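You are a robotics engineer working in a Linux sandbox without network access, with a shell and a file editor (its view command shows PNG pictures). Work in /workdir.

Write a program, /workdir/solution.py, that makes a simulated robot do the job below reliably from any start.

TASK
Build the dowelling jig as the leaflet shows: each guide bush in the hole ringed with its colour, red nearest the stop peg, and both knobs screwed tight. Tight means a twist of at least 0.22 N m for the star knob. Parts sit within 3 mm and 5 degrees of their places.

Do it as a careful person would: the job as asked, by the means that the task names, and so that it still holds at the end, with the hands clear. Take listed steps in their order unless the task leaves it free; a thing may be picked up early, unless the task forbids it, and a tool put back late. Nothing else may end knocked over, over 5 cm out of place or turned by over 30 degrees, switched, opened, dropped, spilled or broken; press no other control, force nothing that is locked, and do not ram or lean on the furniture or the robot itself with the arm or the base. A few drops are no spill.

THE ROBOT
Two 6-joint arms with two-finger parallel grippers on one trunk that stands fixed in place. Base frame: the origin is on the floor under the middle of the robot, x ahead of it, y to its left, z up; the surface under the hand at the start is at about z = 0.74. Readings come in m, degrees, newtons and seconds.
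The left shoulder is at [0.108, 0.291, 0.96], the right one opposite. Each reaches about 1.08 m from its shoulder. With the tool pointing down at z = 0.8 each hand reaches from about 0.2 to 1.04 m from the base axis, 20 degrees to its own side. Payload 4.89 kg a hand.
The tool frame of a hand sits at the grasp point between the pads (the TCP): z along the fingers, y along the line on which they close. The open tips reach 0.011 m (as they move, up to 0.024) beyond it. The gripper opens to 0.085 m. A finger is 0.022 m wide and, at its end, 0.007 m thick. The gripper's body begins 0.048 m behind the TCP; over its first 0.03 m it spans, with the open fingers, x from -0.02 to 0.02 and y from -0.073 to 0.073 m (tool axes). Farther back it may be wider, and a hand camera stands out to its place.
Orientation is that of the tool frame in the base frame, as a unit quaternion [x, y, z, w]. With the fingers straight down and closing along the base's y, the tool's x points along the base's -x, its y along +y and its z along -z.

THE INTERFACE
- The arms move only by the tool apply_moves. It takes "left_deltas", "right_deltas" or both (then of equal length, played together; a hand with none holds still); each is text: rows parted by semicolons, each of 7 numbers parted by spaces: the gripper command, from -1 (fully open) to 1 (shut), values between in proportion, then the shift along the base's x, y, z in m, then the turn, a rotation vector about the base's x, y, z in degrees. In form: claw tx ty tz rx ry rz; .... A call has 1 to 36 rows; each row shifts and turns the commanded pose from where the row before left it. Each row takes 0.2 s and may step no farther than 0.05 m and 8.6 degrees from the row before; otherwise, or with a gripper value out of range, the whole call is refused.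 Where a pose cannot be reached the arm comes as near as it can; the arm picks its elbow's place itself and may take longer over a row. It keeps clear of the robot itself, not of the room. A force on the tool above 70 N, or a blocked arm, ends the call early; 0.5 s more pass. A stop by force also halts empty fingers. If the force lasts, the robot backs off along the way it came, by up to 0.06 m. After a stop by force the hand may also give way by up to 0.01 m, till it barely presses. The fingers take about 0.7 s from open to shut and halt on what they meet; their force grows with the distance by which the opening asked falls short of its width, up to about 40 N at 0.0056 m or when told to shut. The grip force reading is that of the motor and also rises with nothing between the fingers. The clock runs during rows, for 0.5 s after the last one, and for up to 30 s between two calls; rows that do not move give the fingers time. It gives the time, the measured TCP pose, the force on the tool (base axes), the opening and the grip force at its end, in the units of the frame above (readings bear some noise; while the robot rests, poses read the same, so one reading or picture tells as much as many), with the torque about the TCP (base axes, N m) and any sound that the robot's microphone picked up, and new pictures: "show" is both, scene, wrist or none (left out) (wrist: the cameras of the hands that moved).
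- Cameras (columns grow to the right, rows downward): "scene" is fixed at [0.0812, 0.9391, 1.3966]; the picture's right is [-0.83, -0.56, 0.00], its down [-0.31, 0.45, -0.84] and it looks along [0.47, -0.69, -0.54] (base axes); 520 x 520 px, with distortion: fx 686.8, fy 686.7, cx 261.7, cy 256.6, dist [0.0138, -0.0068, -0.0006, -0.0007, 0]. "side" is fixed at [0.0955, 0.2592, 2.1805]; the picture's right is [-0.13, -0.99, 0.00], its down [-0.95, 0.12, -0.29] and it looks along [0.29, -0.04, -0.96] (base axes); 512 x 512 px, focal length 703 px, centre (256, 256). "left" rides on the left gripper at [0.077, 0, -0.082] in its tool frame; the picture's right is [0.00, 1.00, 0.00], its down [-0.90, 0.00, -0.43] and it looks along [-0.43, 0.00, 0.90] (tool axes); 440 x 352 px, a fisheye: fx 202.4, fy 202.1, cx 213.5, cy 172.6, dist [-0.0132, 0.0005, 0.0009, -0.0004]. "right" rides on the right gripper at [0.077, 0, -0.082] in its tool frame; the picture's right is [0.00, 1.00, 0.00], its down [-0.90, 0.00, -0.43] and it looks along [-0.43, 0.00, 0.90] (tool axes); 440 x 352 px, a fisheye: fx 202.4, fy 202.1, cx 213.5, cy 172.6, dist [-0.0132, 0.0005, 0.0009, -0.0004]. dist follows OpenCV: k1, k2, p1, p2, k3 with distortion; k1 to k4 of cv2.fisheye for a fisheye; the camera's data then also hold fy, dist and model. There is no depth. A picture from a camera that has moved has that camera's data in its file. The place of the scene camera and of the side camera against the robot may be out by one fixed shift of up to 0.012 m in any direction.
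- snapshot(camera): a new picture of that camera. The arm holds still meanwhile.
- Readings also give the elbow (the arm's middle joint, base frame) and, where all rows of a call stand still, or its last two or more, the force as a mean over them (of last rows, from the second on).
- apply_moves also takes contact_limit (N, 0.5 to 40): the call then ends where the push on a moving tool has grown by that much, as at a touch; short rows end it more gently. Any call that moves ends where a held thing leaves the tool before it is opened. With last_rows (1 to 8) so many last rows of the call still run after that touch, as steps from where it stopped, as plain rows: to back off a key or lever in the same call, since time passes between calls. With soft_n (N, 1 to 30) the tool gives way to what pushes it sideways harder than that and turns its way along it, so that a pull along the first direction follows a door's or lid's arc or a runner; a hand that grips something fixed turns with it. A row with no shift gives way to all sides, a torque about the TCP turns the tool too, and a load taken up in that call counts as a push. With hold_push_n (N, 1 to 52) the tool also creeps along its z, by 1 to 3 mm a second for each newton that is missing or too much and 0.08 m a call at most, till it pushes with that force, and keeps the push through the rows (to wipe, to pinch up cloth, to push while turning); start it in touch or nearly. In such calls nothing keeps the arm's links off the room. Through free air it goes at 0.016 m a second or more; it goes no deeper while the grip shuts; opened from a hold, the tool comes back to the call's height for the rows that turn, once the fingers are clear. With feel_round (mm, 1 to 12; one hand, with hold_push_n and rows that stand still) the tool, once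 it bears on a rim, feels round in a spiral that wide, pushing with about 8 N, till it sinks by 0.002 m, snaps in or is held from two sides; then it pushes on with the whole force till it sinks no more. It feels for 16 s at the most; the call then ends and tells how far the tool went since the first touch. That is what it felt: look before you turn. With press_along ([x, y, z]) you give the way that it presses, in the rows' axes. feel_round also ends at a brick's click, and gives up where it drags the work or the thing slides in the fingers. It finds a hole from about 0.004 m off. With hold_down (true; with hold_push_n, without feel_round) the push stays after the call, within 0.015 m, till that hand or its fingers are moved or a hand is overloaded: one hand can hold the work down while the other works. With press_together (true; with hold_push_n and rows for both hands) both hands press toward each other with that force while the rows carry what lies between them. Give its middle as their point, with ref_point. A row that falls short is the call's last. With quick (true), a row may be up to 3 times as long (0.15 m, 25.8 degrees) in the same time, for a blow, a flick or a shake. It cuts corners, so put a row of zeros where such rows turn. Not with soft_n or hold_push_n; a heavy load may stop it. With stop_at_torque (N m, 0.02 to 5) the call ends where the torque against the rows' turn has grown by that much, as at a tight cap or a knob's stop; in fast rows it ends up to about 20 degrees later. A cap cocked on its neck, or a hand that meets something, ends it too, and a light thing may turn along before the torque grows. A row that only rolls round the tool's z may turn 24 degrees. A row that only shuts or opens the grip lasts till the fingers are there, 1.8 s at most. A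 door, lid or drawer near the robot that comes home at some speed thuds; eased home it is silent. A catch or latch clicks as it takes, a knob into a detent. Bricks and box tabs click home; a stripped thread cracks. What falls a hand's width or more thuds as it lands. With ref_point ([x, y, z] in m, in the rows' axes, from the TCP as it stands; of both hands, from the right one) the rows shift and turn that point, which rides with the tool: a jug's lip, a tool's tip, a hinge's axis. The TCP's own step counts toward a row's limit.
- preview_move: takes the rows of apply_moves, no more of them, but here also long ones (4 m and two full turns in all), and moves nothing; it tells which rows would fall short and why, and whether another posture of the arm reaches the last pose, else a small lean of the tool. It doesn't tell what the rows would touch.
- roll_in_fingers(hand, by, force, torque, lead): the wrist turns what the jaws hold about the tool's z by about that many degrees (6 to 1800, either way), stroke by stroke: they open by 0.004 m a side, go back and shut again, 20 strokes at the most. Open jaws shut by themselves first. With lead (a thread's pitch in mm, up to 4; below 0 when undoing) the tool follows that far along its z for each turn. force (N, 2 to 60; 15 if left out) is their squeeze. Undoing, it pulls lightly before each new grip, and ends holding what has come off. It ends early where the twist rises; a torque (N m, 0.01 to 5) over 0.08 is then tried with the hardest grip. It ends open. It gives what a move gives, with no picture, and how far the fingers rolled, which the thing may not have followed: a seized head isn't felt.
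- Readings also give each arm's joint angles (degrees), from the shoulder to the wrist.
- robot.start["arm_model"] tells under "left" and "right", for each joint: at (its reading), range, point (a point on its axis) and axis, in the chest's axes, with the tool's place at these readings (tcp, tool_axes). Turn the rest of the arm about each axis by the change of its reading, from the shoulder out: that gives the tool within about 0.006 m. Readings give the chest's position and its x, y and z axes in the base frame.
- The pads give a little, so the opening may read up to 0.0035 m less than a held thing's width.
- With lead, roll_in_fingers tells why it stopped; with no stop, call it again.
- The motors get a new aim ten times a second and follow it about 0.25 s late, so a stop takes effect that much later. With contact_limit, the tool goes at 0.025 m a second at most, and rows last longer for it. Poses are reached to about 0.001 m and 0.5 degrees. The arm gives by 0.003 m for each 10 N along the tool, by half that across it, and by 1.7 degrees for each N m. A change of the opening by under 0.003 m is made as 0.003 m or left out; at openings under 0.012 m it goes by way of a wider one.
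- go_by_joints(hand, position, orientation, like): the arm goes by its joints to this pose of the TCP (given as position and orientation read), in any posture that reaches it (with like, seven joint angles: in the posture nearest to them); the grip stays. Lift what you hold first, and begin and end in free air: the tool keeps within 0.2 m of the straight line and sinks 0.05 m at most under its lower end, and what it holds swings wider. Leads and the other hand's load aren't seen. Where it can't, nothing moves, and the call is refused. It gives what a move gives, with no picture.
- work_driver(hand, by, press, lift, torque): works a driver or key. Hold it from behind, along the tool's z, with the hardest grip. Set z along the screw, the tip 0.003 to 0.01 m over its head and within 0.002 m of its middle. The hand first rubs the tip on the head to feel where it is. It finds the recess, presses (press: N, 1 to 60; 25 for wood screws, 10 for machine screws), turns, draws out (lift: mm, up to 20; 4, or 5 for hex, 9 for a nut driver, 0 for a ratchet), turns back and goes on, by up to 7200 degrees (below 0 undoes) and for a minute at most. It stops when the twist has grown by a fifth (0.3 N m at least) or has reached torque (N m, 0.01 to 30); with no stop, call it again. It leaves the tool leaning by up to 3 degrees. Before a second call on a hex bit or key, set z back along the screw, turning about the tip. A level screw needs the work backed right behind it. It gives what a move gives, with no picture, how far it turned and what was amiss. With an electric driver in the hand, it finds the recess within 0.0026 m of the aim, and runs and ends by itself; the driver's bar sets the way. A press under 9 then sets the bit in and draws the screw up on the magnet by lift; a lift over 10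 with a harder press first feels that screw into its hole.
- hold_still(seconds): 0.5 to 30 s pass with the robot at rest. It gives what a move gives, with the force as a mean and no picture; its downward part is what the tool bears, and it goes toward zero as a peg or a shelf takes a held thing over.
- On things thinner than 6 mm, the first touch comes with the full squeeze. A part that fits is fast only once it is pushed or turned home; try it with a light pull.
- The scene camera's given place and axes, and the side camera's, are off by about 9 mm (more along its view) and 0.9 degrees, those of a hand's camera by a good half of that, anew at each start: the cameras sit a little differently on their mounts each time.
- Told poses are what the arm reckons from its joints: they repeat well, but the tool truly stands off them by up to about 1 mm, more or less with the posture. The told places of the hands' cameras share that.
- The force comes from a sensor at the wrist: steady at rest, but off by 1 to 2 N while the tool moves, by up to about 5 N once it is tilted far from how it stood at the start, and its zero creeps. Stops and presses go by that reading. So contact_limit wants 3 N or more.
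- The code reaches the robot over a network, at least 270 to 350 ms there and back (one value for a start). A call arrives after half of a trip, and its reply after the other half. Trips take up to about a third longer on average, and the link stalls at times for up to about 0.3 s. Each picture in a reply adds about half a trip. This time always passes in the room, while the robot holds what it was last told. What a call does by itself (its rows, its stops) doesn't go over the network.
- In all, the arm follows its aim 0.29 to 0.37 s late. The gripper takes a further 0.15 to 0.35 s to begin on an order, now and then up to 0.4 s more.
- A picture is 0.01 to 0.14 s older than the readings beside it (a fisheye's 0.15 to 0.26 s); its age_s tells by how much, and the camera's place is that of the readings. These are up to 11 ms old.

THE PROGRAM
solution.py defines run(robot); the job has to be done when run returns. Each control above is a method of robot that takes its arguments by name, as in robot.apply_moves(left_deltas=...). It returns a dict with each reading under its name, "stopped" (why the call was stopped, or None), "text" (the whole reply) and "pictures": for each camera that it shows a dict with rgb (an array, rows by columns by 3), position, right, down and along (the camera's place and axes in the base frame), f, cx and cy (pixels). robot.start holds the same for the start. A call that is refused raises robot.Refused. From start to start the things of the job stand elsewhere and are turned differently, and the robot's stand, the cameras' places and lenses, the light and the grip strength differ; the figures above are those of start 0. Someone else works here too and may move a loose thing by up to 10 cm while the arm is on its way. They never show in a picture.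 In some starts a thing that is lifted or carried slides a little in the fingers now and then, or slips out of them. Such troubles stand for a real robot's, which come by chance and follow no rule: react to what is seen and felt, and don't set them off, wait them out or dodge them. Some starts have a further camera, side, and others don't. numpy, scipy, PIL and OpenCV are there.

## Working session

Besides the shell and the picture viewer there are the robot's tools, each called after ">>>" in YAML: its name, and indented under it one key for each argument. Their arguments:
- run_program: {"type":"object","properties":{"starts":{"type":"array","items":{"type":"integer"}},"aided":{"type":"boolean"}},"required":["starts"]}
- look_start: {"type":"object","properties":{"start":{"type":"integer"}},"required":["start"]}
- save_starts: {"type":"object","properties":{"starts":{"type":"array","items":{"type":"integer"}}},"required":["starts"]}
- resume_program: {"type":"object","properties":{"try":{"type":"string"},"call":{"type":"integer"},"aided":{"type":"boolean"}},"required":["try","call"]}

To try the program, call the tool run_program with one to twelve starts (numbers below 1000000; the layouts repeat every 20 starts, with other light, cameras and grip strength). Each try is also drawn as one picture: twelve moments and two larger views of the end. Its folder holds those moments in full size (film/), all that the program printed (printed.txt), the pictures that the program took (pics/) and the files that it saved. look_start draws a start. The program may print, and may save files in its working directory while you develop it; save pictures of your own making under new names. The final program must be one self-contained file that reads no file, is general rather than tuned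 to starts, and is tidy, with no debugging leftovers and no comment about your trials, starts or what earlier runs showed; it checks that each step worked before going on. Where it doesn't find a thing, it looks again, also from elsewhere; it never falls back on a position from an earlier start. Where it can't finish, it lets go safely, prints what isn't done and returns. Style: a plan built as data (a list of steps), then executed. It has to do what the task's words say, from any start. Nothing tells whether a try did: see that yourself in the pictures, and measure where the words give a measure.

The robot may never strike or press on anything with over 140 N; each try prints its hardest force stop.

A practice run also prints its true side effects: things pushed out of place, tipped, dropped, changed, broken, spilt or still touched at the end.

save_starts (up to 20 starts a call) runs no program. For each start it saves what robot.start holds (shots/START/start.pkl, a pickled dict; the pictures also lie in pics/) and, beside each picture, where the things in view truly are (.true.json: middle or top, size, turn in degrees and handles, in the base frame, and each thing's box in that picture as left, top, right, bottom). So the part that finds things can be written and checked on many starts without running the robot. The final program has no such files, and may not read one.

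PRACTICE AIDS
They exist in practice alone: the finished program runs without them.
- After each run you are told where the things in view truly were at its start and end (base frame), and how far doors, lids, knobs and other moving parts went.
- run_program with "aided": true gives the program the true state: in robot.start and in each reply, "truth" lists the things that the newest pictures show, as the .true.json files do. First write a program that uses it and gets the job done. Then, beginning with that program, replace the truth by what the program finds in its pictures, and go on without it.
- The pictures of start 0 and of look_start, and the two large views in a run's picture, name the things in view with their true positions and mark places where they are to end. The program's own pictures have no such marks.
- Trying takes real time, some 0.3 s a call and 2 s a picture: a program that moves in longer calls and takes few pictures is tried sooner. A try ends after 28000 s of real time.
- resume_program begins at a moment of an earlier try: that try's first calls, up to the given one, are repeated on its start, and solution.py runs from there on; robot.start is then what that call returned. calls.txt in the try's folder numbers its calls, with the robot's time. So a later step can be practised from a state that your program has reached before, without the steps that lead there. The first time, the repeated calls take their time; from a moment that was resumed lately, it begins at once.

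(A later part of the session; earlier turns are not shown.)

View /workdir/runs/002_start1/pics/000_scene.png

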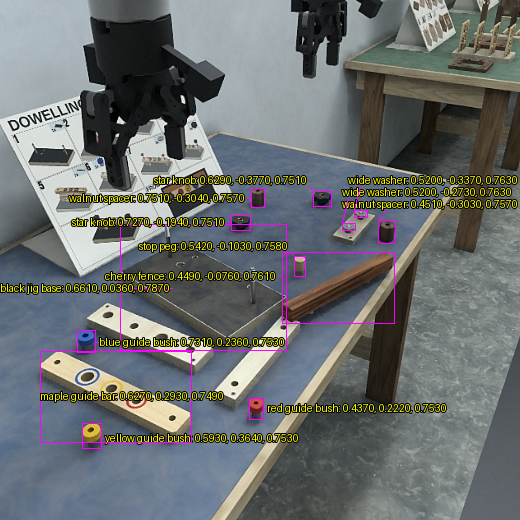

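View /workdir/runs/002_start1/pics/000_side.png

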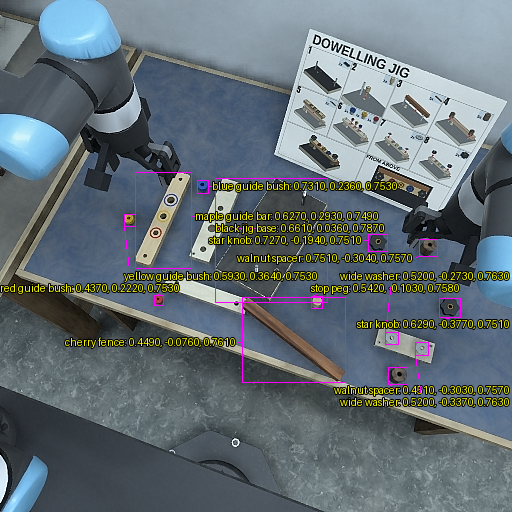

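```bash
cd /workdir; cat > tools_truth.py <<'E'
import json,glob,pickle
def truth(s):
    out=[]
    for c in ['side','scene','left','right']:
        try: d=json.load(open(f'/workdir/shots/{s}/pics/000_{c}.true.json'))
        except FileNotFoundError: continue
        for t in d['things']:
            if not any(o['name']==t['name'] and o['centre']==t['centre'] for o in out): out.append(t)
    return out
if __name__=='__main__':
  for s in range(20):
    d=pickle.load(open(f'shots/{s}/start.pkl','rb'))
    print('---',s,list(d['pictures']),d['left_position'],d['right_position'],d['chest position'])
    for t in sorted(truth(s),key=lambda t:t['name']):
        print('  ',t['name'],t['centre'],t['size'],t['yaw'],t['tilt'],t['foot_top_z'], {k:v for k,v in t.items() if k not in('name','centre','size','yaw','tilt','foot_top_z','box')} or '')
E
python3 tools_truth.py
```

```text
--- 0 ['scene', 'right', 'left', 'side'] [0.6149, 0.4834, 1.0676] [0.5362, -0.1624, 0.9923] [0.0, 0.0001, 0.9599]
   black jig base [0.581, 0.124, 0.787] [0.27, 0.14, 0.093] 71.0 0 [0.74, 0.833] 
   blue guide bush [0.559, 0.43, 0.753] [0.025, 0.025, 0.026] -159.0 0 [0.74, 0.766] 
   cherry fence [0.4, 0.228, 0.751] [0.25, 0.022, 0.039] 100.0 90 [0.74, 0.762] 
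   maple guide bar [0.656, 0.492, 0.749] [0.246, 0.038, 0.018] 74.0 0 [0.74, 0.758] 
   red guide bush [0.748, 0.067, 0.753] [0.019, 0.019, 0.026] -166.0 0 [0.74, 0.766] 
   star knob [0.708, -0.199, 0.751] [0.041, 0.036, 0.022] -127.0 0 [0.74, 0.762] 
   star knob [0.679, -0.078, 0.751] [0.041, 0.036, 0.022] 61.0 0 [0.74, 0.762] 
   stop peg [0.474, 0.481, 0.758] [0.02, 0.02, 0.036] -26.0 0 [0.74, 0.776] 
   walnut spacer [0.585, -0.206, 0.757] [0.03, 0.03, 0.034] 157.0 0 [0.74, 0.774] 
   walnut spacer [0.364, -0.015, 0.757] [0.03, 0.03, 0.034] 139.0 0 [0.74, 0.774] 
   wide washer [0.47, -0.123, 0.763] [0.026, 0.026, 0.003] -90.0 0 [0.762, 0.765] 
   wide washer [0.47, -0.187, 0.763] [0.026, 0.026, 0.003] -90.0 0 [0.762, 0.765] 
   yellow guide bush [0.5, 0.379, 0.753] [0.022, 0.022, 0.026] 116.0 0 [0.74, 0.766] 
--- 1 ['scene', 'right', 'left', 'side'] [0.5565, 0.2382, 1.0868] [0.5881, -0.2542, 1.0769] [-0.0001, -0.0002, 0.96]
   black jig base [0.661, 0.036, 0.787] [0.27, 0.14, 0.093] 168.0 0 [0.74, 0.833] 
   blue guide bush [0.731, 0.236, 0.753] [0.025, 0.025, 0.026] 61.0 0 [0.74, 0.766] 
   cherry fence [0.449, -0.076, 0.761] [0.25, 0.022, 0.039] -109.0 2 [0.739, 0.784] 
   maple guide bar [0.627, 0.293, 0.749] [0.246, 0.038, 0.018] 0.0 0 [0.74, 0.758] 
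   red guide bush [0.437, 0.222, 0.753] [0.019, 0.019, 0.026] -164.0 0 [0.74, 0.766] 
   star knob [0.727, -0.194, 0.751] [0.041, 0.036, 0.022] -8.0 0 [0.74, 0.762] 
   star knob [0.629, -0.377, 0.751] [0.041, 0.036, 0.022] 98.0 0 [0.74, 0.762] 
   stop peg [0.542, -0.103, 0.758] [0.02, 0.02, 0.036] 40.0 0 [0.74, 0.776] 
   walnut spacer [0.451, -0.303, 0.757] [0.03, 0.03, 0.034] 118.0 0 [0.74, 0.774] 
   walnut spacer [0.751, -0.304, 0.757] [0.03, 0.03, 0.034] 170.0 0 [0.74, 0.774] 
   wide washer [0.52, -0.273, 0.763] [0.026, 0.026, 0.003] -90.0 0 [0.762, 0.765] 
   wide washer [0.52, -0.337, 0.763] [0.026, 0.026, 0.003] -90.0 0 [0.762, 0.765] 
   yellow guide bush [0.593, 0.364, 0.753] [0.022, 0.022, 0.026] 25.0 0 [0.74, 0.766] 
--- 2 ['scene', 'right', 'left', 'side'] [0.638, 0.2278, 0.9986] [0.6843, -0.3718, 1.0092] [-0.0, -0.0, 0.9601]
   black jig base [0.421, -0.102, 0.787] [0.27, 0.14, 0.093] -177.0 0 [0.74, 0.833] 
   blue guide bush [0.548, 0.023, 0.753] [0.025, 0.025, 0.026] 175.0 0 [0.74, 0.766] 
   cherry fence [0.433, 0.226, 0.764] [0.25, 0.022, 0.039] 84.0 0 [0.745, 0.784] 
   dowelling jig leaflet [0.785, -0.03, 0.873] [0.42, 0.193, 0.265] -95.0 0 [0.74, 1.005] 
   maple guide bar [0.656, 0.365, 0.749] [0.246, 0.038, 0.018] 31.0 0 [0.74, 0.758] 
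   red guide bush [0.28, 0.089, 0.753] [0.019, 0.019, 0.026] -43.0 0 [0.74, 0.766] 
   star knob [0.427, 0.019, 0.751] [0.041, 0.036, 0.022] 11.0 0 [0.74, 0.762] 
   star knob [0.553, -0.246, 0.751] [0.041, 0.036, 0.022] -45.0 0 [0.74, 0.762] 
   stop peg [0.6, 0.066, 0.758] [0.02, 0.02, 0.036] 2.0 0 [0.74, 0.776] 
   walnut spacer [0.425, -0.326, 0.757] [0.03, 0.03, 0.034] 106.0 0 [0.74, 0.774] 
   walnut spacer [0.401, -0.394, 0.757] [0.03, 0.03, 0.034] 67.0 0 [0.74, 0.774] 
   wide washer [0.37, -0.223, 0.763] [0.026, 0.026, 0.003] -90.0 0 [0.762, 0.765] 
   wide washer [0.37, -0.287, 0.763] [0.026, 0.026, 0.003] -90.0 0 [0.762, 0.765] 
   yellow guide bush [0.589, 0.169, 0.753] [0.022, 0.022, 0.026] -170.0 0 [0.74, 0.766] 
--- 3 ['scene', 'right', 'left', 'side'] [0.5319, 0.1762, 1.0034] [0.6492, -0.3159, 0.9889] [-0.0002, 0.0, 0.96]
   black jig base [0.495, -0.04, 0.787] [0.27, 0.14, 0.093] -90.0 0 [0.74, 0.833] 
   blue guide bush [0.387, -0.12, 0.753] [0.025, 0.025, 0.026] -22.0 0 [0.74, 0.766] 
   cherry fence [0.335, 0.13, 0.765] [0.25, 0.022, 0.039] -90.0 0 [0.745, 0.784] 
   dowelling jig leaflet [0.793, -0.061, 0.873] [0.42, 0.193, 0.265] -91.0 0 [0.74, 1.005] 
   maple guide bar [0.627, 0.324, 0.749] [0.246, 0.038, 0.018] -87.0 0 [0.74, 0.758] 
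   red guide bush [0.427, 0.136, 0.753] [0.019, 0.019, 0.026] 156.0 0 [0.74, 0.766] 
   star knob [0.468, -0.282, 0.751] [0.041, 0.036, 0.022] -12.0 0 [0.74, 0.762] 
   star knob [0.299, -0.317, 0.751] [0.041, 0.036, 0.022] 108.0 0 [0.74, 0.762] 
   stop peg [0.279, 0.273, 0.758] [0.02, 0.02, 0.036] 81.0 0 [0.74, 0.776] 
   walnut spacer [0.461, -0.379, 0.757] [0.03, 0.03, 0.034] 48.0 0 [0.74, 0.774] 
   walnut spacer [0.581, -0.263, 0.757] [0.03, 0.03, 0.034] 125.0 0 [0.74, 0.774] 
   wide washer [0.37, -0.273, 0.763] [0.026, 0.026, 0.003] -90.0 0 [0.762, 0.765] 
   wide washer [0.37, -0.337, 0.763] [0.026, 0.026, 0.003] -90.0 0 [0.762, 0.765] 
   yellow guide bush [0.645, -0.106, 0.753] [0.022, 0.022, 0.026] -112.0 0 [0.74, 0.766] 
--- 4 ['scene', 'right', 'left', 'side'] [0.5492, 0.1124, 1.0782] [0.5085, -0.3503, 1.0011] [-0.0001, 0.0001, 0.9603]
   black jig base [0.524, -0.116, 0.787] [0.27, 0.14, 0.093] -157.0 0 [0.74, 0.833] 
   blue guide bush [0.74, 0.036, 0.753] [0.025, 0.025, 0.026] 133.0 0 [0.74, 0.766] 
   cherry fence [0.673, 0.325, 0.759] [0.25, 0.022, 0.039] 85.0 0 [0.74, 0.779] 
   dowelling jig leaflet [0.893, -0.037, 0.873] [0.42, 0.193, 0.265] -88.0 0 [0.74, 1.005] 
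   maple guide bar [0.518, 0.37, 0.749] [0.246, 0.038, 0.018] 80.0 0 [0.74, 0.758] 
   red guide bush [0.364, 0.127, 0.753] [0.019, 0.019, 0.026] -65.0 0 [0.74, 0.766] 
   star knob [0.703, -0.358, 0.751] [0.041, 0.036, 0.022] -174.0 0 [0.74, 0.762] 
   star knob [0.627, -0.427, 0.751] [0.041, 0.036, 0.022] -42.0 0 [0.74, 0.762] 
   stop peg [0.398, 0.174, 0.758] [0.02, 0.02, 0.036] 131.0 0 [0.74, 0.776] 
   walnut spacer [0.52, -0.352, 0.757] [0.03, 0.03, 0.034] -152.0 0 [0.74, 0.774] 
   walnut spacer [0.787, -0.308, 0.757] [0.03, 0.03, 0.034] 121.0 0 [0.74, 0.774] 
   wide washer [0.47, -0.273, 0.763] [0.026, 0.026, 0.003] -90.0 0 [0.762, 0.765] 
   wide washer [0.47, -0.337, 0.763] [0.026, 0.026, 0.003] -90.0 0 [0.762, 0.765] 
   yellow guide bush [0.617, 0.066, 0.753] [0.022, 0.022, 0.026] -162.0 0 [0.74, 0.766] 
--- 5 ['scene', 'right', 'left', 'side'] [0.5189, 0.2123, 1.0316] [0.6906, -0.4, 1.0179] [-0.0001, 0.0002, 0.9599]
   black jig base [0.671, -0.058, 0.787] [0.27, 0.14, 0.093] -97.0 0 [0.74, 0.833] 
   blue guide bush [0.554, 0.01, 0.753] [0.025, 0.025, 0.026] 173.0 0 [0.74, 0.766] 
   cherry fence [0.485, 0.08, 0.765] [0.25, 0.022, 0.039] -90.0 0 [0.745, 0.784] 
   maple guide bar [0.648, 0.303, 0.749] [0.246, 0.038, 0.018] 136.0 0 [0.74, 0.758] 
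   red guide bush [0.552, -0.059, 0.753] [0.019, 0.019, 0.026] 155.0 0 [0.74, 0.766] 
   star knob [0.707, -0.239, 0.751] [0.041, 0.036, 0.022] 172.0 0 [0.74, 0.762] 
   star knob [0.579, -0.254, 0.751] [0.041, 0.036, 0.022] 109.0 0 [0.74, 0.762] 
   stop peg [0.534, 0.073, 0.75] [0.02, 0.02, 0.036] -39.0 90 [0.736, 0.764] 
   walnut spacer [0.464, -0.373, 0.757] [0.03, 0.03, 0.034] 101.0 0 [0.74, 0.774] 
   walnut spacer [0.468, -0.195, 0.757] [0.03, 0.03, 0.034] -140.0 0 [0.74, 0.774] 
   wide washer [0.52, -0.323, 0.763] [0.026, 0.026, 0.003] -90.0 0 [0.762, 0.765] 
   wide washer [0.52, -0.387, 0.763] [0.026, 0.026, 0.003] -90.0 0 [0.762, 0.765] 
   yellow guide bush [0.545, -0.174, 0.753] [0.022, 0.022, 0.026] 148.0 0 [0.74, 0.766] 
--- 6 ['scene', 'right', 'left', 'side'] [0.5188, 0.2128, 1.0541] [0.5511, -0.2871, 1.0284] [-0.0001, -0.0001, 0.96]
   black jig base [0.603, -0.083, 0.787] [0.27, 0.14, 0.093] 86.0 0 [0.74, 0.833] 
   blue guide bush [0.507, 0.295, 0.753] [0.025, 0.025, 0.026] -30.0 0 [0.74, 0.766] 
   cherry fence [0.442, 0.076, 0.764] [0.25, 0.022, 0.039] -104.0 4 [0.737, 0.791] 
   maple guide bar [0.648, 0.428, 0.749] [0.246, 0.038, 0.018] 176.0 0 [0.74, 0.758] 
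   red guide bush [0.365, 0.131, 0.753] [0.019, 0.019, 0.026] 37.0 0 [0.74, 0.766] 
   star knob [0.712, 0.104, 0.751] [0.041, 0.036, 0.022] -30.0 0 [0.74, 0.762] 
   star knob [0.694, -0.38, 0.751] [0.041, 0.036, 0.022] -82.0 0 [0.74, 0.762] 
   stop peg [0.639, 0.191, 0.758] [0.02, 0.02, 0.036] 7.0 0 [0.74, 0.776] 
   walnut spacer [0.367, -0.246, 0.757] [0.03, 0.03, 0.034] 72.0 0 [0.74, 0.774] 
   walnut spacer [0.489, -0.14, 0.757] [0.03, 0.03, 0.034] 18.0 0 [0.74, 0.774] 
   wide washer [0.47, -0.223, 0.763] [0.026, 0.026, 0.003] -90.0 0 [0.762, 0.765] 
   wide washer [0.47, -0.287, 0.763] [0.026, 0.026, 0.003] -90.0 0 [0.762, 0.765] 
   yellow guide bush [0.739, 0.358, 0.753] [0.022, 0.022, 0.026] 43.0 0 [0.74, 0.766] 
--- 7 ['scene', 'right', 'left', 'side'] [0.4908, 0.4018, 0.9895] [0.6008, -0.092, 0.9932] [0.0001, 0.0001, 0.96]
   black jig base [0.687, 0.114, 0.787] [0.27, 0.14, 0.093] 93.0 0 [0.74, 0.833] 
   blue guide bush [0.541, -0.005, 0.753] [0.025, 0.025, 0.026] -18.0 0 [0.74, 0.766] 
   cherry fence [0.471, 0.124, 0.759] [0.25, 0.022, 0.039] 30.0 0 [0.74, 0.779] 
   dowelling jig leaflet [0.9, 0.073, 0.873] [0.42, 0.193, 0.265] -88.0 0 [0.74, 1.005] 
   maple guide bar [0.683, 0.372, 0.749] [0.246, 0.038, 0.018] -7.0 0 [0.74, 0.758] 
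   red guide bush [0.485, 0.436, 0.753] [0.019, 0.019, 0.026] -84.0 0 [0.74, 0.766] 
   star knob [0.407, -0.022, 0.751] [0.041, 0.036, 0.022] 124.0 0 [0.74, 0.762] 
   star knob [0.562, -0.132, 0.751] [0.041, 0.036, 0.022] -66.0 0 [0.74, 0.762] 
   stop peg [0.556, 0.231, 0.758] [0.02, 0.02, 0.036] 22.0 0 [0.74, 0.776] 
   walnut spacer [0.528, -0.337, 0.757] [0.03, 0.03, 0.034] 26.0 0 [0.74, 0.774] 
   walnut spacer [0.632, -0.076, 0.757] [0.03, 0.03, 0.034] -33.0 0 [0.74, 0.774] 
   wide washer [0.47, -0.173, 0.763] [0.026, 0.026, 0.003] -90.0 0 [0.762, 0.765] 
   wide washer [0.47, -0.237, 0.763] [0.026, 0.026, 0.003] -90.0 0 [0.762, 0.765] 
   yellow guide bush [0.717, 0.443, 0.753] [0.022, 0.022, 0.026] -53.0 0 [0.74, 0.766] 
--- 8 ['scene', 'right', 'left', 'side'] [0.5831, 0.2116, 0.988] [0.6007, -0.2995, 1.0459] [0.0001, -0.0, 0.9598]
   black jig base [0.609, 0.102, 0.787] [0.27, 0.14, 0.093] -14.0 0 [0.74, 0.833] 
   blue guide bush [0.517, 0.374, 0.753] [0.025, 0.025, 0.026] 48.0 0 [0.74, 0.766] 
   cherry fence [0.365, 0.105, 0.759] [0.25, 0.022, 0.039] -84.0 0 [0.74, 0.779] 
   dowelling jig leaflet [0.906, -0.008, 0.873] [0.42, 0.193, 0.265] -86.0 0 [0.74, 1.005] 
   maple guide bar [0.698, 0.452, 0.749] [0.246, 0.038, 0.018] 70.0 0 [0.74, 0.758] 
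   red guide bush [0.675, -0.048, 0.753] [0.019, 0.019, 0.026] 52.0 0 [0.74, 0.766] 
   star knob [0.434, -0.106, 0.751] [0.041, 0.036, 0.022] -23.0 0 [0.74, 0.762] 
   star knob [0.48, -0.356, 0.751] [0.041, 0.036, 0.022] -94.0 0 [0.74, 0.762] 
   stop peg [0.715, 0.229, 0.758] [0.02, 0.02, 0.036] 178.0 0 [0.74, 0.776] 
   walnut spacer [0.549, -0.107, 0.757] [0.03, 0.03, 0.034] -32.0 0 [0.74, 0.774] 
   walnut spacer [0.634, -0.135, 0.757] [0.03, 0.03, 0.034] 93.0 0 [0.74, 0.774] 
   wide washer [0.47, -0.173, 0.763] [0.026, 0.026, 0.003] -90.0 0 [0.762, 0.765] 
   wide washer [0.47, -0.237, 0.763] [0.026, 0.026, 0.003] -90.0 0 [0.762, 0.765] 
   yellow guide bush [0.581, 0.335, 0.753] [0.022, 0.022, 0.026] 145.0 0 [0.74, 0.766] 
--- 9 ['scene', 'right', 'left', 'side'] [0.5372, 0.158, 1.0276] [0.6802, -0.4364, 1.0204] [-0.0, 0.0001, 0.9601]
   black jig base [0.631, 0.001, 0.787] [0.27, 0.14, 0.093] -93.0 0 [0.74, 0.833] 
   blue guide bush [0.814, 0.094, 0.753] [0.025, 0.025, 0.026] -160.0 0 [0.74, 0.766] 
   cherry fence [0.427, 0.161, 0.751] [0.25, 0.022, 0.039] -77.0 90 [0.74, 0.762] 
   maple guide bar [0.604, 0.377, 0.749] [0.246, 0.038, 0.018] 103.0 0 [0.74, 0.758] 
   red guide bush [0.8, -0.083, 0.753] [0.019, 0.019, 0.026] -76.0 0 [0.74, 0.766] 
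   star knob [0.646, -0.446, 0.751] [0.041, 0.036, 0.022] -13.0 0 [0.74, 0.762] 
   star knob [0.887, -0.343, 0.751] [0.041, 0.036, 0.022] 160.0 0 [0.74, 0.762] 
   stop peg [0.533, 0.215, 0.75] [0.02, 0.02, 0.036] 57.0 90 [0.736, 0.764] 
   walnut spacer [0.569, -0.201, 0.757] [0.03, 0.03, 0.034] -67.0 0 [0.74, 0.774] 
   walnut spacer [0.454, -0.251, 0.757] [0.03, 0.03, 0.034] 31.0 0 [0.74, 0.774] 
   wide washer [0.52, -0.273, 0.763] [0.026, 0.026, 0.003] -90.0 0 [0.762, 0.765] 
   wide washer [0.52, -0.337, 0.763] [0.026, 0.026, 0.003] -90.0 0 [0.762, 0.765] 
   yellow guide bush [0.47, -0.018, 0.753] [0.022, 0.022, 0.026] 51.0 0 [0.74, 0.766] 
--- 10 ['scene', 'right', 'left', 'side'] [0.547, 0.1216, 1.073] [0.7188, -0.3207, 0.9871] [-0.0, -0.0, 0.9599]
   black jig base [0.595, -0.04, 0.787] [0.27, 0.14, 0.093] -90.0 0 [0.74, 0.833] 
   blue guide bush [0.722, -0.04, 0.753] [0.025, 0.025, 0.026] 92.0 0 [0.74, 0.766] 
   cherry fence [0.431, 0.086, 0.764] [0.25, 0.022, 0.039] -71.0 0 [0.745, 0.784] 
   dowelling jig leaflet [0.865, -0.142, 0.873] [0.42, 0.193, 0.265] -93.0 0 [0.74, 1.005] 
   maple guide bar [0.7, 0.326, 0.749] [0.246, 0.038, 0.018] -39.0 0 [0.74, 0.758] 
   red guide bush [0.393, -0.133, 0.753] [0.019, 0.019, 0.026] -17.0 0 [0.74, 0.766] 
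   star knob [0.71, -0.361, 0.751] [0.041, 0.036, 0.022] -151.0 0 [0.74, 0.762] 
   star knob [0.595, -0.338, 0.751] [0.041, 0.036, 0.022] -108.0 0 [0.74, 0.762] 
   stop peg [0.835, 0.16, 0.758] [0.02, 0.02, 0.036] 95.0 0 [0.74, 0.776] 
   walnut spacer [0.55, -0.224, 0.757] [0.03, 0.03, 0.034] -170.0 0 [0.74, 0.774] 
   walnut spacer [0.462, -0.146, 0.757] [0.03, 0.03, 0.034] 172.0 0 [0.74, 0.774] 
   wide washer [0.47, -0.273, 0.763] [0.026, 0.026, 0.003] -90.0 0 [0.762, 0.765] 
   wide washer [0.47, -0.337, 0.763] [0.026, 0.026, 0.003] -90.0 0 [0.762, 0.765] 
   yellow guide bush [0.407, 0.359, 0.753] [0.022, 0.022, 0.026] 17.0 0 [0.74, 0.766] 
--- 11 ['scene', 'right', 'left', 'side'] [0.512, 0.3423, 1.0087] [0.5512, -0.1012, 1.0778] [-0.0001, 0.0002, 0.96]
   black jig base [0.695, 0.11, 0.787] [0.27, 0.14, 0.093] -90.0 0 [0.74, 0.833] 
   blue guide bush [0.487, 0.158, 0.753] [0.025, 0.025, 0.026] 90.0 0 [0.74, 0.766] 
   cherry fence [0.49, 0.322, 0.759] [0.25, 0.022, 0.039] 89.0 0 [0.74, 0.779] 
   maple guide bar [0.808, 0.437, 0.749] [0.246, 0.038, 0.018] 16.0 0 [0.74, 0.758] 
   red guide bush [0.64, 0.472, 0.753] [0.019, 0.019, 0.026] -5.0 0 [0.74, 0.766] 
   star knob [0.819, -0.222, 0.751] [0.041, 0.036, 0.022] -121.0 0 [0.74, 0.762] 
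   star knob [0.833, 0.011, 0.751] [0.041, 0.036, 0.022] -151.0 0 [0.74, 0.762] 
   stop peg [0.798, 0.098, 0.758] [0.02, 0.02, 0.036] -59.0 0 [0.74, 0.776] 
   walnut spacer [0.565, -0.055, 0.757] [0.03, 0.03, 0.034] 34.0 0 [0.74, 0.774] 
   walnut spacer [0.769, -0.079, 0.757] [0.03, 0.03, 0.034] 39.0 0 [0.74, 0.774] 
   wide washer [0.57, -0.123, 0.763] [0.026, 0.026, 0.003] -90.0 0 [0.762, 0.765] 
   wide washer [0.57, -0.187, 0.763] [0.026, 0.026, 0.003] -90.0 0 [0.762, 0.765] 
   yellow guide bush [0.639, 0.358, 0.754] [0.022, 0.022, 0.026] 125.0 9 [0.739, 0.769] 
--- 12 ['scene', 'right', 'left', 'side'] [0.6007, 0.2302, 1.054] [0.6797, -0.2989, 0.9926] [0.0001, 0.0001, 0.9602]
   black jig base [0.572, -0.028, 0.787] [0.27, 0.14, 0.093] -54.0 0 [0.74, 0.833] 
   blue guide bush [0.611, 0.287, 0.753] [0.025, 0.025, 0.026] 2.0 0 [0.74, 0.766] 
   cherry fence [0.385, 0.18, 0.765] [0.25, 0.022, 0.039] -90.0 0 [0.745, 0.784] 
   dowelling jig leaflet [0.844, 0.099, 0.873] [0.42, 0.193, 0.265] -87.0 0 [0.74, 1.005] 
   maple guide bar [0.551, 0.35, 0.749] [0.246, 0.038, 0.018] 0.0 0 [0.74, 0.758] 
   red guide bush [0.462, 0.174, 0.753] [0.019, 0.019, 0.026] 49.0 0 [0.74, 0.766] 
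   star knob [0.356, -0.06, 0.751] [0.041, 0.036, 0.022] -67.0 0 [0.74, 0.762] 
   star knob [0.562, -0.25, 0.751] [0.041, 0.036, 0.022] 177.0 0 [0.74, 0.762] 
   stop peg [0.7, 0.168, 0.758] [0.02, 0.02, 0.036] -93.0 0 [0.74, 0.776] 
   walnut spacer [0.651, -0.244, 0.757] [0.03, 0.03, 0.034] 69.0 0 [0.74, 0.774] 
   walnut spacer [0.578, -0.362, 0.757] [0.03, 0.03, 0.034] -96.0 0 [0.74, 0.774] 
   wide washer [0.42, -0.223, 0.763] [0.026, 0.026, 0.003] -90.0 0 [0.762, 0.765] 
   wide washer [0.42, -0.287, 0.763] [0.026, 0.026, 0.003] -90.0 0 [0.762, 0.765] 
   yellow guide bush [0.648, 0.399, 0.753] [0.022, 0.022, 0.026] -9.0 0 [0.74, 0.766] 
--- 13 ['scene', 'right', 'left', 'side'] [0.5589, 0.2135, 1.0435] [0.5202, -0.2094, 1.0499] [-0.0001, -0.0001, 0.96]
   black jig base [0.581, -0.004, 0.787] [0.27, 0.14, 0.093] 102.0 0 [0.74, 0.833] 
   blue guide bush [0.756, -0.045, 0.753] [0.025, 0.025, 0.026] 119.0 0 [0.74, 0.766] 
   cherry fence [0.393, -0.039, 0.762] [0.25, 0.022, 0.039] 73.0 7 [0.737, 0.786] 
   maple guide bar [0.545, 0.36, 0.749] [0.246, 0.038, 0.018] 171.0 0 [0.74, 0.758] 
   red guide bush [0.717, 0.118, 0.753] [0.019, 0.019, 0.026] 41.0 0 [0.74, 0.766] 
   star knob [0.602, -0.207, 0.751] [0.041, 0.036, 0.022] -92.0 0 [0.74, 0.762] 
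   star knob [0.668, -0.342, 0.751] [0.041, 0.036, 0.022] -97.0 0 [0.74, 0.762] 
   stop peg [0.756, 0.022, 0.758] [0.02, 0.02, 0.036] -1.0 0 [0.74, 0.776] 
   walnut spacer [0.471, -0.225, 0.757] [0.03, 0.03, 0.034] -177.0 0 [0.74, 0.774] 
   walnut spacer [0.406, -0.297, 0.757] [0.03, 0.03, 0.034] -72.0 0 [0.74, 0.774] 
   wide washer [0.47, -0.273, 0.763] [0.026, 0.026, 0.003] -90.0 0 [0.762, 0.765] 
   wide washer [0.47, -0.337, 0.763] [0.026, 0.026, 0.003] -90.0 0 [0.762, 0.765] 
   yellow guide bush [0.412, 0.272, 0.753] [0.022, 0.022, 0.026] 40.0 0 [0.74, 0.766] 
--- 14 ['scene', 'right', 'left', 'side'] [0.65, 0.3803, 1.078] [0.655, -0.174, 0.9972] [0.0, -0.0, 0.96]
   black jig base [0.495, 0.01, 0.787] [0.27, 0.14, 0.093] -90.0 0 [0.74, 0.833] 
   blue guide bush [0.518, 0.311, 0.753] [0.025, 0.025, 0.026] -137.0 0 [0.74, 0.766] 
   cherry fence [0.284, 0.006, 0.759] [0.25, 0.022, 0.039] 99.0 0 [0.74, 0.779] 
   dowelling jig leaflet [0.807, -0.106, 0.873] [0.42, 0.193, 0.265] -86.0 0 [0.74, 1.005] 
   maple guide bar [0.459, 0.435, 0.749] [0.246, 0.038, 0.018] 87.0 0 [0.74, 0.758] 
   red guide bush [0.625, 0.114, 0.753] [0.019, 0.019, 0.026] 154.0 0 [0.74, 0.766] 
   star knob [0.535, -0.263, 0.751] [0.041, 0.036, 0.022] 106.0 0 [0.74, 0.762] 
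   star knob [0.436, -0.238, 0.751] [0.041, 0.036, 0.022] -43.0 0 [0.74, 0.762] 
   stop peg [0.382, -0.101, 0.758] [0.02, 0.02, 0.036] 85.0 0 [0.74, 0.776] 
   walnut spacer [0.622, 0.028, 0.757] [0.03, 0.03, 0.034] 11.0 0 [0.74, 0.774] 
   walnut spacer [0.462, -0.177, 0.757] [0.03, 0.03, 0.034] 107.0 0 [0.74, 0.774] 
   wide washer [0.37, -0.223, 0.763] [0.026, 0.026, 0.003] -90.0 0 [0.762, 0.765] 
   wide washer [0.37, -0.287, 0.763] [0.026, 0.026, 0.003] -90.0 0 [0.762, 0.765] 
   yellow guide bush [0.708, 0.158, 0.753] [0.022, 0.022, 0.026] -57.0 0 [0.74, 0.766] 
--- 15 ['scene', 'right', 'left', 'side'] [0.6617, 0.2389, 1.0382] [0.601, -0.3456, 1.0234] [0.0001, 0.0, 0.9598]
   black jig base [0.667, -0.084, 0.787] [0.27, 0.14, 0.093] -136.0 0 [0.74, 0.833] 
   blue guide bush [0.436, -0.067, 0.753] [0.025, 0.025, 0.026] -81.0 0 [0.74, 0.766] 
   cherry fence [0.45, 0.139, 0.751] [0.25, 0.022, 0.039] 88.0 90 [0.74, 0.762] 
   dowelling jig leaflet [0.952, -0.002, 0.873] [0.42, 0.193, 0.265] -95.0 0 [0.74, 1.005] 
   maple guide bar [0.673, 0.249, 0.749] [0.246, 0.038, 0.018] -7.0 0 [0.74, 0.758] 
   red guide bush [0.64, 0.333, 0.753] [0.019, 0.019, 0.026] -48.0 0 [0.74, 0.766] 
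   star knob [0.691, -0.379, 0.751] [0.041, 0.036, 0.022] 10.0 0 [0.74, 0.762] 
   star knob [0.448, -0.262, 0.751] [0.041, 0.036, 0.022] -65.0 0 [0.74, 0.762] 
   stop peg [0.441, -0.15, 0.758] [0.02, 0.02, 0.036] -97.0 0 [0.74, 0.776] 
   walnut spacer [0.615, -0.426, 0.757] [0.03, 0.03, 0.034] 136.0 0 [0.74, 0.774] 
   walnut spacer [0.794, -0.374, 0.757] [0.03, 0.03, 0.034] -25.0 0 [0.74, 0.774] 
   wide washer [0.52, -0.323, 0.763] [0.026, 0.026, 0.003] -90.0 0 [0.762, 0.765] 
   wide washer [0.52, -0.387, 0.763] [0.026, 0.026, 0.003] -90.0 0 [0.762, 0.765] 
   yellow guide bush [0.658, 0.177, 0.753] [0.022, 0.022, 0.026] 39.0 0 [0.74, 0.766] 
--- 16 ['scene', 'right', 'left', 'side'] [0.5812, 0.3024, 1.0208] [0.5303, -0.182, 1.0772] [-0.0001, -0.0, 0.9599]
   black jig base [0.69, 0.029, 0.787] [0.27, 0.14, 0.093] 97.0 0 [0.74, 0.833] 
   blue guide bush [0.586, 0.278, 0.753] [0.025, 0.025, 0.026] -12.0 0 [0.74, 0.766] 
   cherry fence [0.535, 0.18, 0.765] [0.25, 0.022, 0.039] -90.0 0 [0.745, 0.784] 
   maple guide bar [0.801, 0.342, 0.749] [0.246, 0.038, 0.018] 148.0 0 [0.74, 0.758] 
   red guide bush [0.826, 0.053, 0.753] [0.019, 0.019, 0.026] 119.0 0 [0.74, 0.766] 
   star knob [0.636, -0.276, 0.751] [0.041, 0.036, 0.022] -119.0 0 [0.74, 0.762] 
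   star knob [0.544, -0.067, 0.751] [0.041, 0.036, 0.022] 115.0 0 [0.74, 0.762] 
   stop peg [0.474, 0.126, 0.758] [0.02, 0.02, 0.036] -95.0 0 [0.74, 0.776] 
   walnut spacer [0.497, -0.164, 0.757] [0.03, 0.03, 0.034] 54.0 0 [0.74, 0.774] 
   walnut spacer [0.838, -0.088, 0.757] [0.03, 0.03, 0.034] 117.0 0 [0.74, 0.774] 
   wide washer [0.57, -0.223, 0.763] [0.026, 0.026, 0.003] -90.0 0 [0.762, 0.765] 
   wide washer [0.57, -0.287, 0.763] [0.026, 0.026, 0.003] -90.0 0 [0.762, 0.765] 
   yellow guide bush [0.62, 0.385, 0.753] [0.022, 0.022, 0.026] 145.0 0 [0.74, 0.766] 
--- 17 ['scene', 'right', 'left', 'side'] [0.6919, 0.3204, 1.0471] [0.6577, -0.3533, 0.9875] [0.0001, 0.0, 0.9599]
   black jig base [0.667, -0.026, 0.787] [0.27, 0.14, 0.093] 105.0 0 [0.74, 0.833] 
   blue guide bush [0.658, 0.239, 0.753] [0.025, 0.025, 0.026] 48.0 0 [0.74, 0.766] 
   cherry fence [0.373, -0.077, 0.759] [0.25, 0.022, 0.039] 97.0 0 [0.74, 0.779] 
   dowelling jig leaflet [0.9, -0.043, 0.873] [0.42, 0.193, 0.265] -95.0 0 [0.74, 1.005] 
   maple guide bar [0.554, 0.34, 0.749] [0.246, 0.038, 0.018] -164.0 0 [0.74, 0.758] 
   red guide bush [0.499, 0.244, 0.753] [0.019, 0.019, 0.026] -69.0 0 [0.74, 0.766] 
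   star knob [0.558, -0.379, 0.751] [0.041, 0.036, 0.022] 53.0 0 [0.74, 0.762] 
   star knob [0.544, -0.291, 0.751] [0.041, 0.036, 0.022] -76.0 0 [0.74, 0.762] 
   stop peg [0.496, 0.014, 0.758] [0.02, 0.02, 0.036] 50.0 0 [0.74, 0.776] 
   walnut spacer [0.728, -0.217, 0.757] [0.03, 0.03, 0.034] 175.0 0 [0.74, 0.774] 
   walnut spacer [0.615, -0.259, 0.757] [0.03, 0.03, 0.034] -144.0 0 [0.74, 0.774] 
   wide washer [0.47, -0.273, 0.763] [0.026, 0.026, 0.003] -90.0 0 [0.762, 0.765] 
   wide washer [0.47, -0.337, 0.763] [0.026, 0.026, 0.003] -90.0 0 [0.762, 0.765] 
   yellow guide bush [0.511, 0.109, 0.753] [0.022, 0.022, 0.026] 34.0 0 [0.74, 0.766] 
--- 18 ['scene', 'right', 'left', 'side'] [0.5998, 0.2273, 1.0422] [0.6472, -0.2459, 1.0] [-0.0001, -0.0001, 0.96]
   black jig base [0.523, 0.033, 0.787] [0.27, 0.14, 0.093] -80.0 0 [0.74, 0.833] 
   blue guide bush [0.693, 0.182, 0.753] [0.025, 0.025, 0.026] -112.0 0 [0.74, 0.766] 
   cherry fence [0.333, 0.232, 0.759] [0.25, 0.022, 0.039] -86.0 0 [0.74, 0.779] 
   dowelling jig leaflet [0.853, 0.008, 0.873] [0.42, 0.193, 0.265] -96.0 0 [0.74, 1.005] 
   maple guide bar [0.595, 0.451, 0.749] [0.246, 0.038, 0.018] 0.0 0 [0.74, 0.758] 
   red guide bush [0.352, 0.069, 0.753] [0.019, 0.019, 0.026] -45.0 0 [0.74, 0.766] 
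   star knob [0.677, -0.051, 0.751] [0.041, 0.036, 0.022] -145.0 0 [0.74, 0.762] 
   star knob [0.527, -0.372, 0.751] [0.041, 0.036, 0.022] -25.0 0 [0.74, 0.762] 
   stop peg [0.308, -0.064, 0.758] [0.02, 0.02, 0.036] -69.0 0 [0.74, 0.776] 
   walnut spacer [0.367, 0.014, 0.757] [0.03, 0.03, 0.034] 53.0 0 [0.74, 0.774] 
   walnut spacer [0.361, -0.199, 0.757] [0.03, 0.03, 0.034] 114.0 0 [0.74, 0.774] 
   wide washer [0.42, -0.173, 0.763] [0.026, 0.026, 0.003] -90.0 0 [0.762, 0.765] 
   wide washer [0.42, -0.237, 0.763] [0.026, 0.026, 0.003] -90.0 0 [0.762, 0.765] 
   yellow guide bush [0.423, 0.243, 0.753] [0.022, 0.022, 0.026] -6.0 0 [0.74, 0.766] 
--- 19 ['scene', 'right', 'left', 'side'] [0.5168, 0.2179, 1.0302] [0.6308, -0.2745, 1.0201] [-0.0001, -0.0001, 0.9601]
   black jig base [0.733, -0.063, 0.787] [0.27, 0.14, 0.093] -95.0 0 [0.74, 0.833] 
   blue guide bush [0.511, -0.046, 0.753] [0.025, 0.025, 0.026] -71.0 0 [0.74, 0.766] 
   cherry fence [0.532, 0.169, 0.759] [0.25, 0.022, 0.039] -92.0 0 [0.74, 0.779] 
   maple guide bar [0.616, 0.465, 0.749] [0.246, 0.038, 0.018] 54.0 0 [0.74, 0.758] 
   red guide bush [0.681, 0.152, 0.753] [0.019, 0.019, 0.026] -71.0 0 [0.74, 0.766] 
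   star knob [0.437, -0.074, 0.751] [0.041, 0.036, 0.022] -143.0 0 [0.74, 0.762] 
   star knob [0.809, -0.305, 0.751] [0.041, 0.036, 0.022] -118.0 0 [0.74, 0.762] 
   stop peg [0.783, 0.382, 0.758] [0.02, 0.02, 0.036] -94.0 0 [0.74, 0.776] 
   walnut spacer [0.612, -0.158, 0.757] [0.03, 0.03, 0.034] -114.0 0 [0.74, 0.774] 
   walnut spacer [0.569, -0.341, 0.757] [0.03, 0.03, 0.034] -63.0 0 [0.74, 0.774] 
   wide washer [0.52, -0.173, 0.763] [0.026, 0.026, 0.003] -90.0 0 [0.762, 0.765] 
   wide washer [0.52, -0.237, 0.763] [0.026, 0.026, 0.003] -90.0 0 [0.762, 0.765] 
   yellow guide bush [0.588, 0.023, 0.753] [0.022, 0.022, 0.026] 118.0 0 [0.74, 0.766] 
```

```bash
cd /workdir; mkdir -p v; python3 -c "
import cv2
im=cv2.imread('shots/0/pics/000_side.png')
cv2.imwrite('v/a.png',cv2.resize(im[0:170,130:370],None,fx=5,fy=5,interpolation=cv2.INTER_CUBIC))
im=cv2.imread('shots/0/pics/000_scene.png')
cv2.imwrite('v/b.png',cv2.resize(im[50:470,0:500],None,fx=2.6,fy=2.6,interpolation=cv2.INTER_CUBIC))
"
```

```text
(no output)
```

View /workdir/v/a.png

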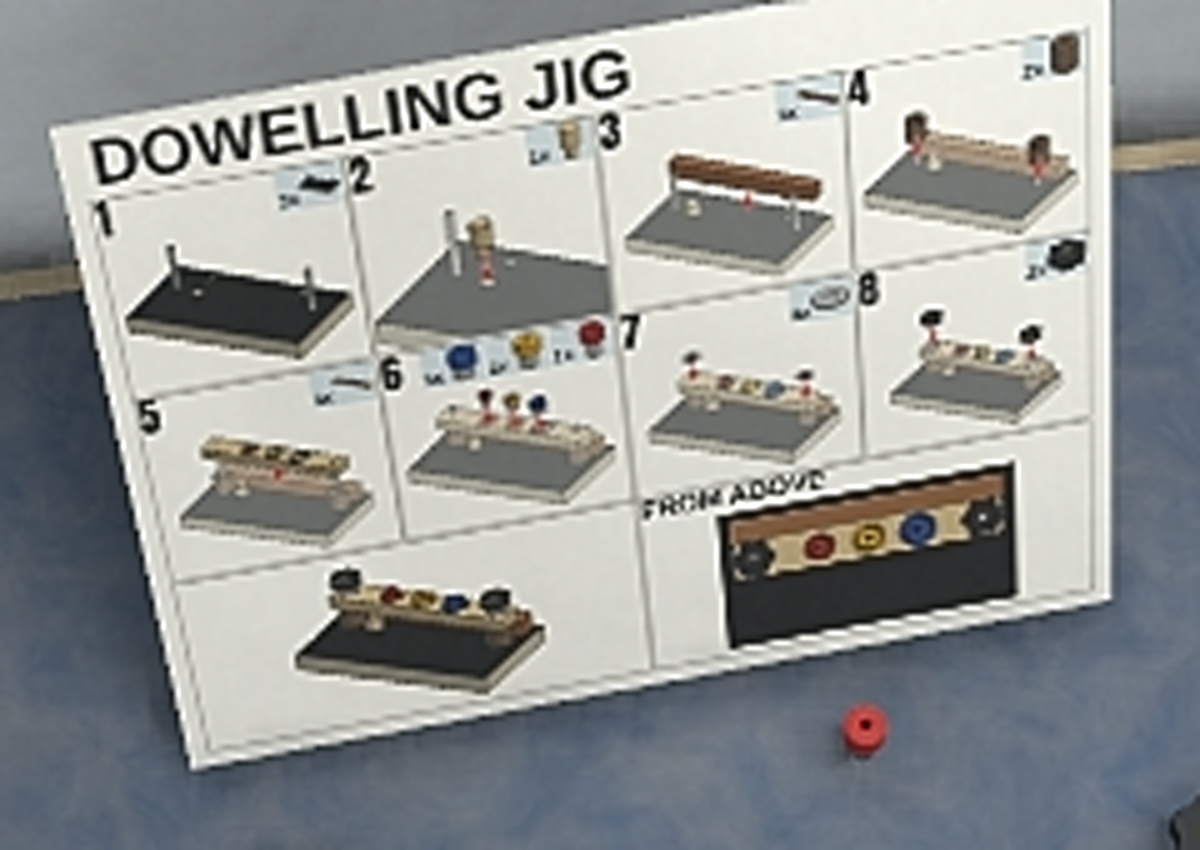

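View /workdir/v/b.png

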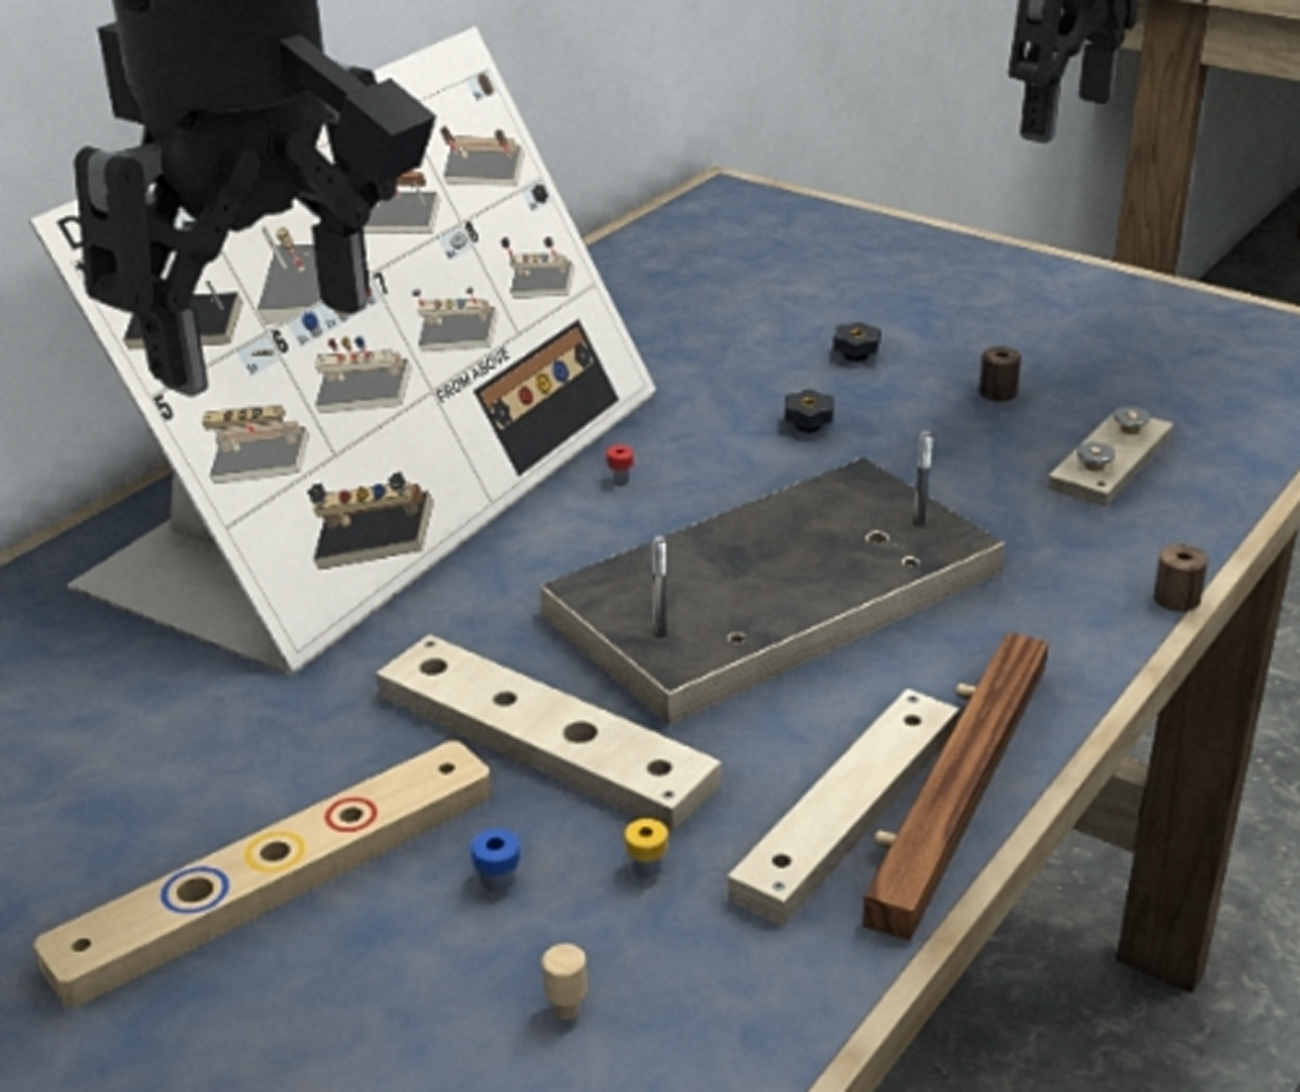

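```bash
cd /workdir; python3 -c "
import cv2,numpy as np
for g in range(5):
    ims=[]
    for s in range(4*g,4*g+4):
        im=cv2.imread(f'shots/{s}/pics/000_scene.png')
        im=cv2.resize(im[100:520],None,fx=1.5,fy=1.5,interpolation=cv2.INTER_CUBIC)
        cv2.putText(im,str(s),(10,30),0,1,(0,0,255),2)
        ims.append(im)
    print([i.shape for i in ims])
    cv2.imwrite(f'v/g{g}.png',np.vstack([np.hstack(ims[:2]),np.hstack(ims[2:])]))
"
```

```text
[(630, 780, 3), (630, 780, 3), (630, 780, 3), (630, 780, 3)]
[(630, 780, 3), (630, 780, 3), (630, 780, 3), (630, 780, 3)]
[(630, 780, 3), (630, 780, 3), (630, 780, 3), (630, 780, 3)]
[(630, 780, 3), (630, 780, 3), (630, 780, 3), (630, 780, 3)]
[(630, 780, 3), (630, 780, 3), (630, 780, 3), (630, 780, 3)]
```

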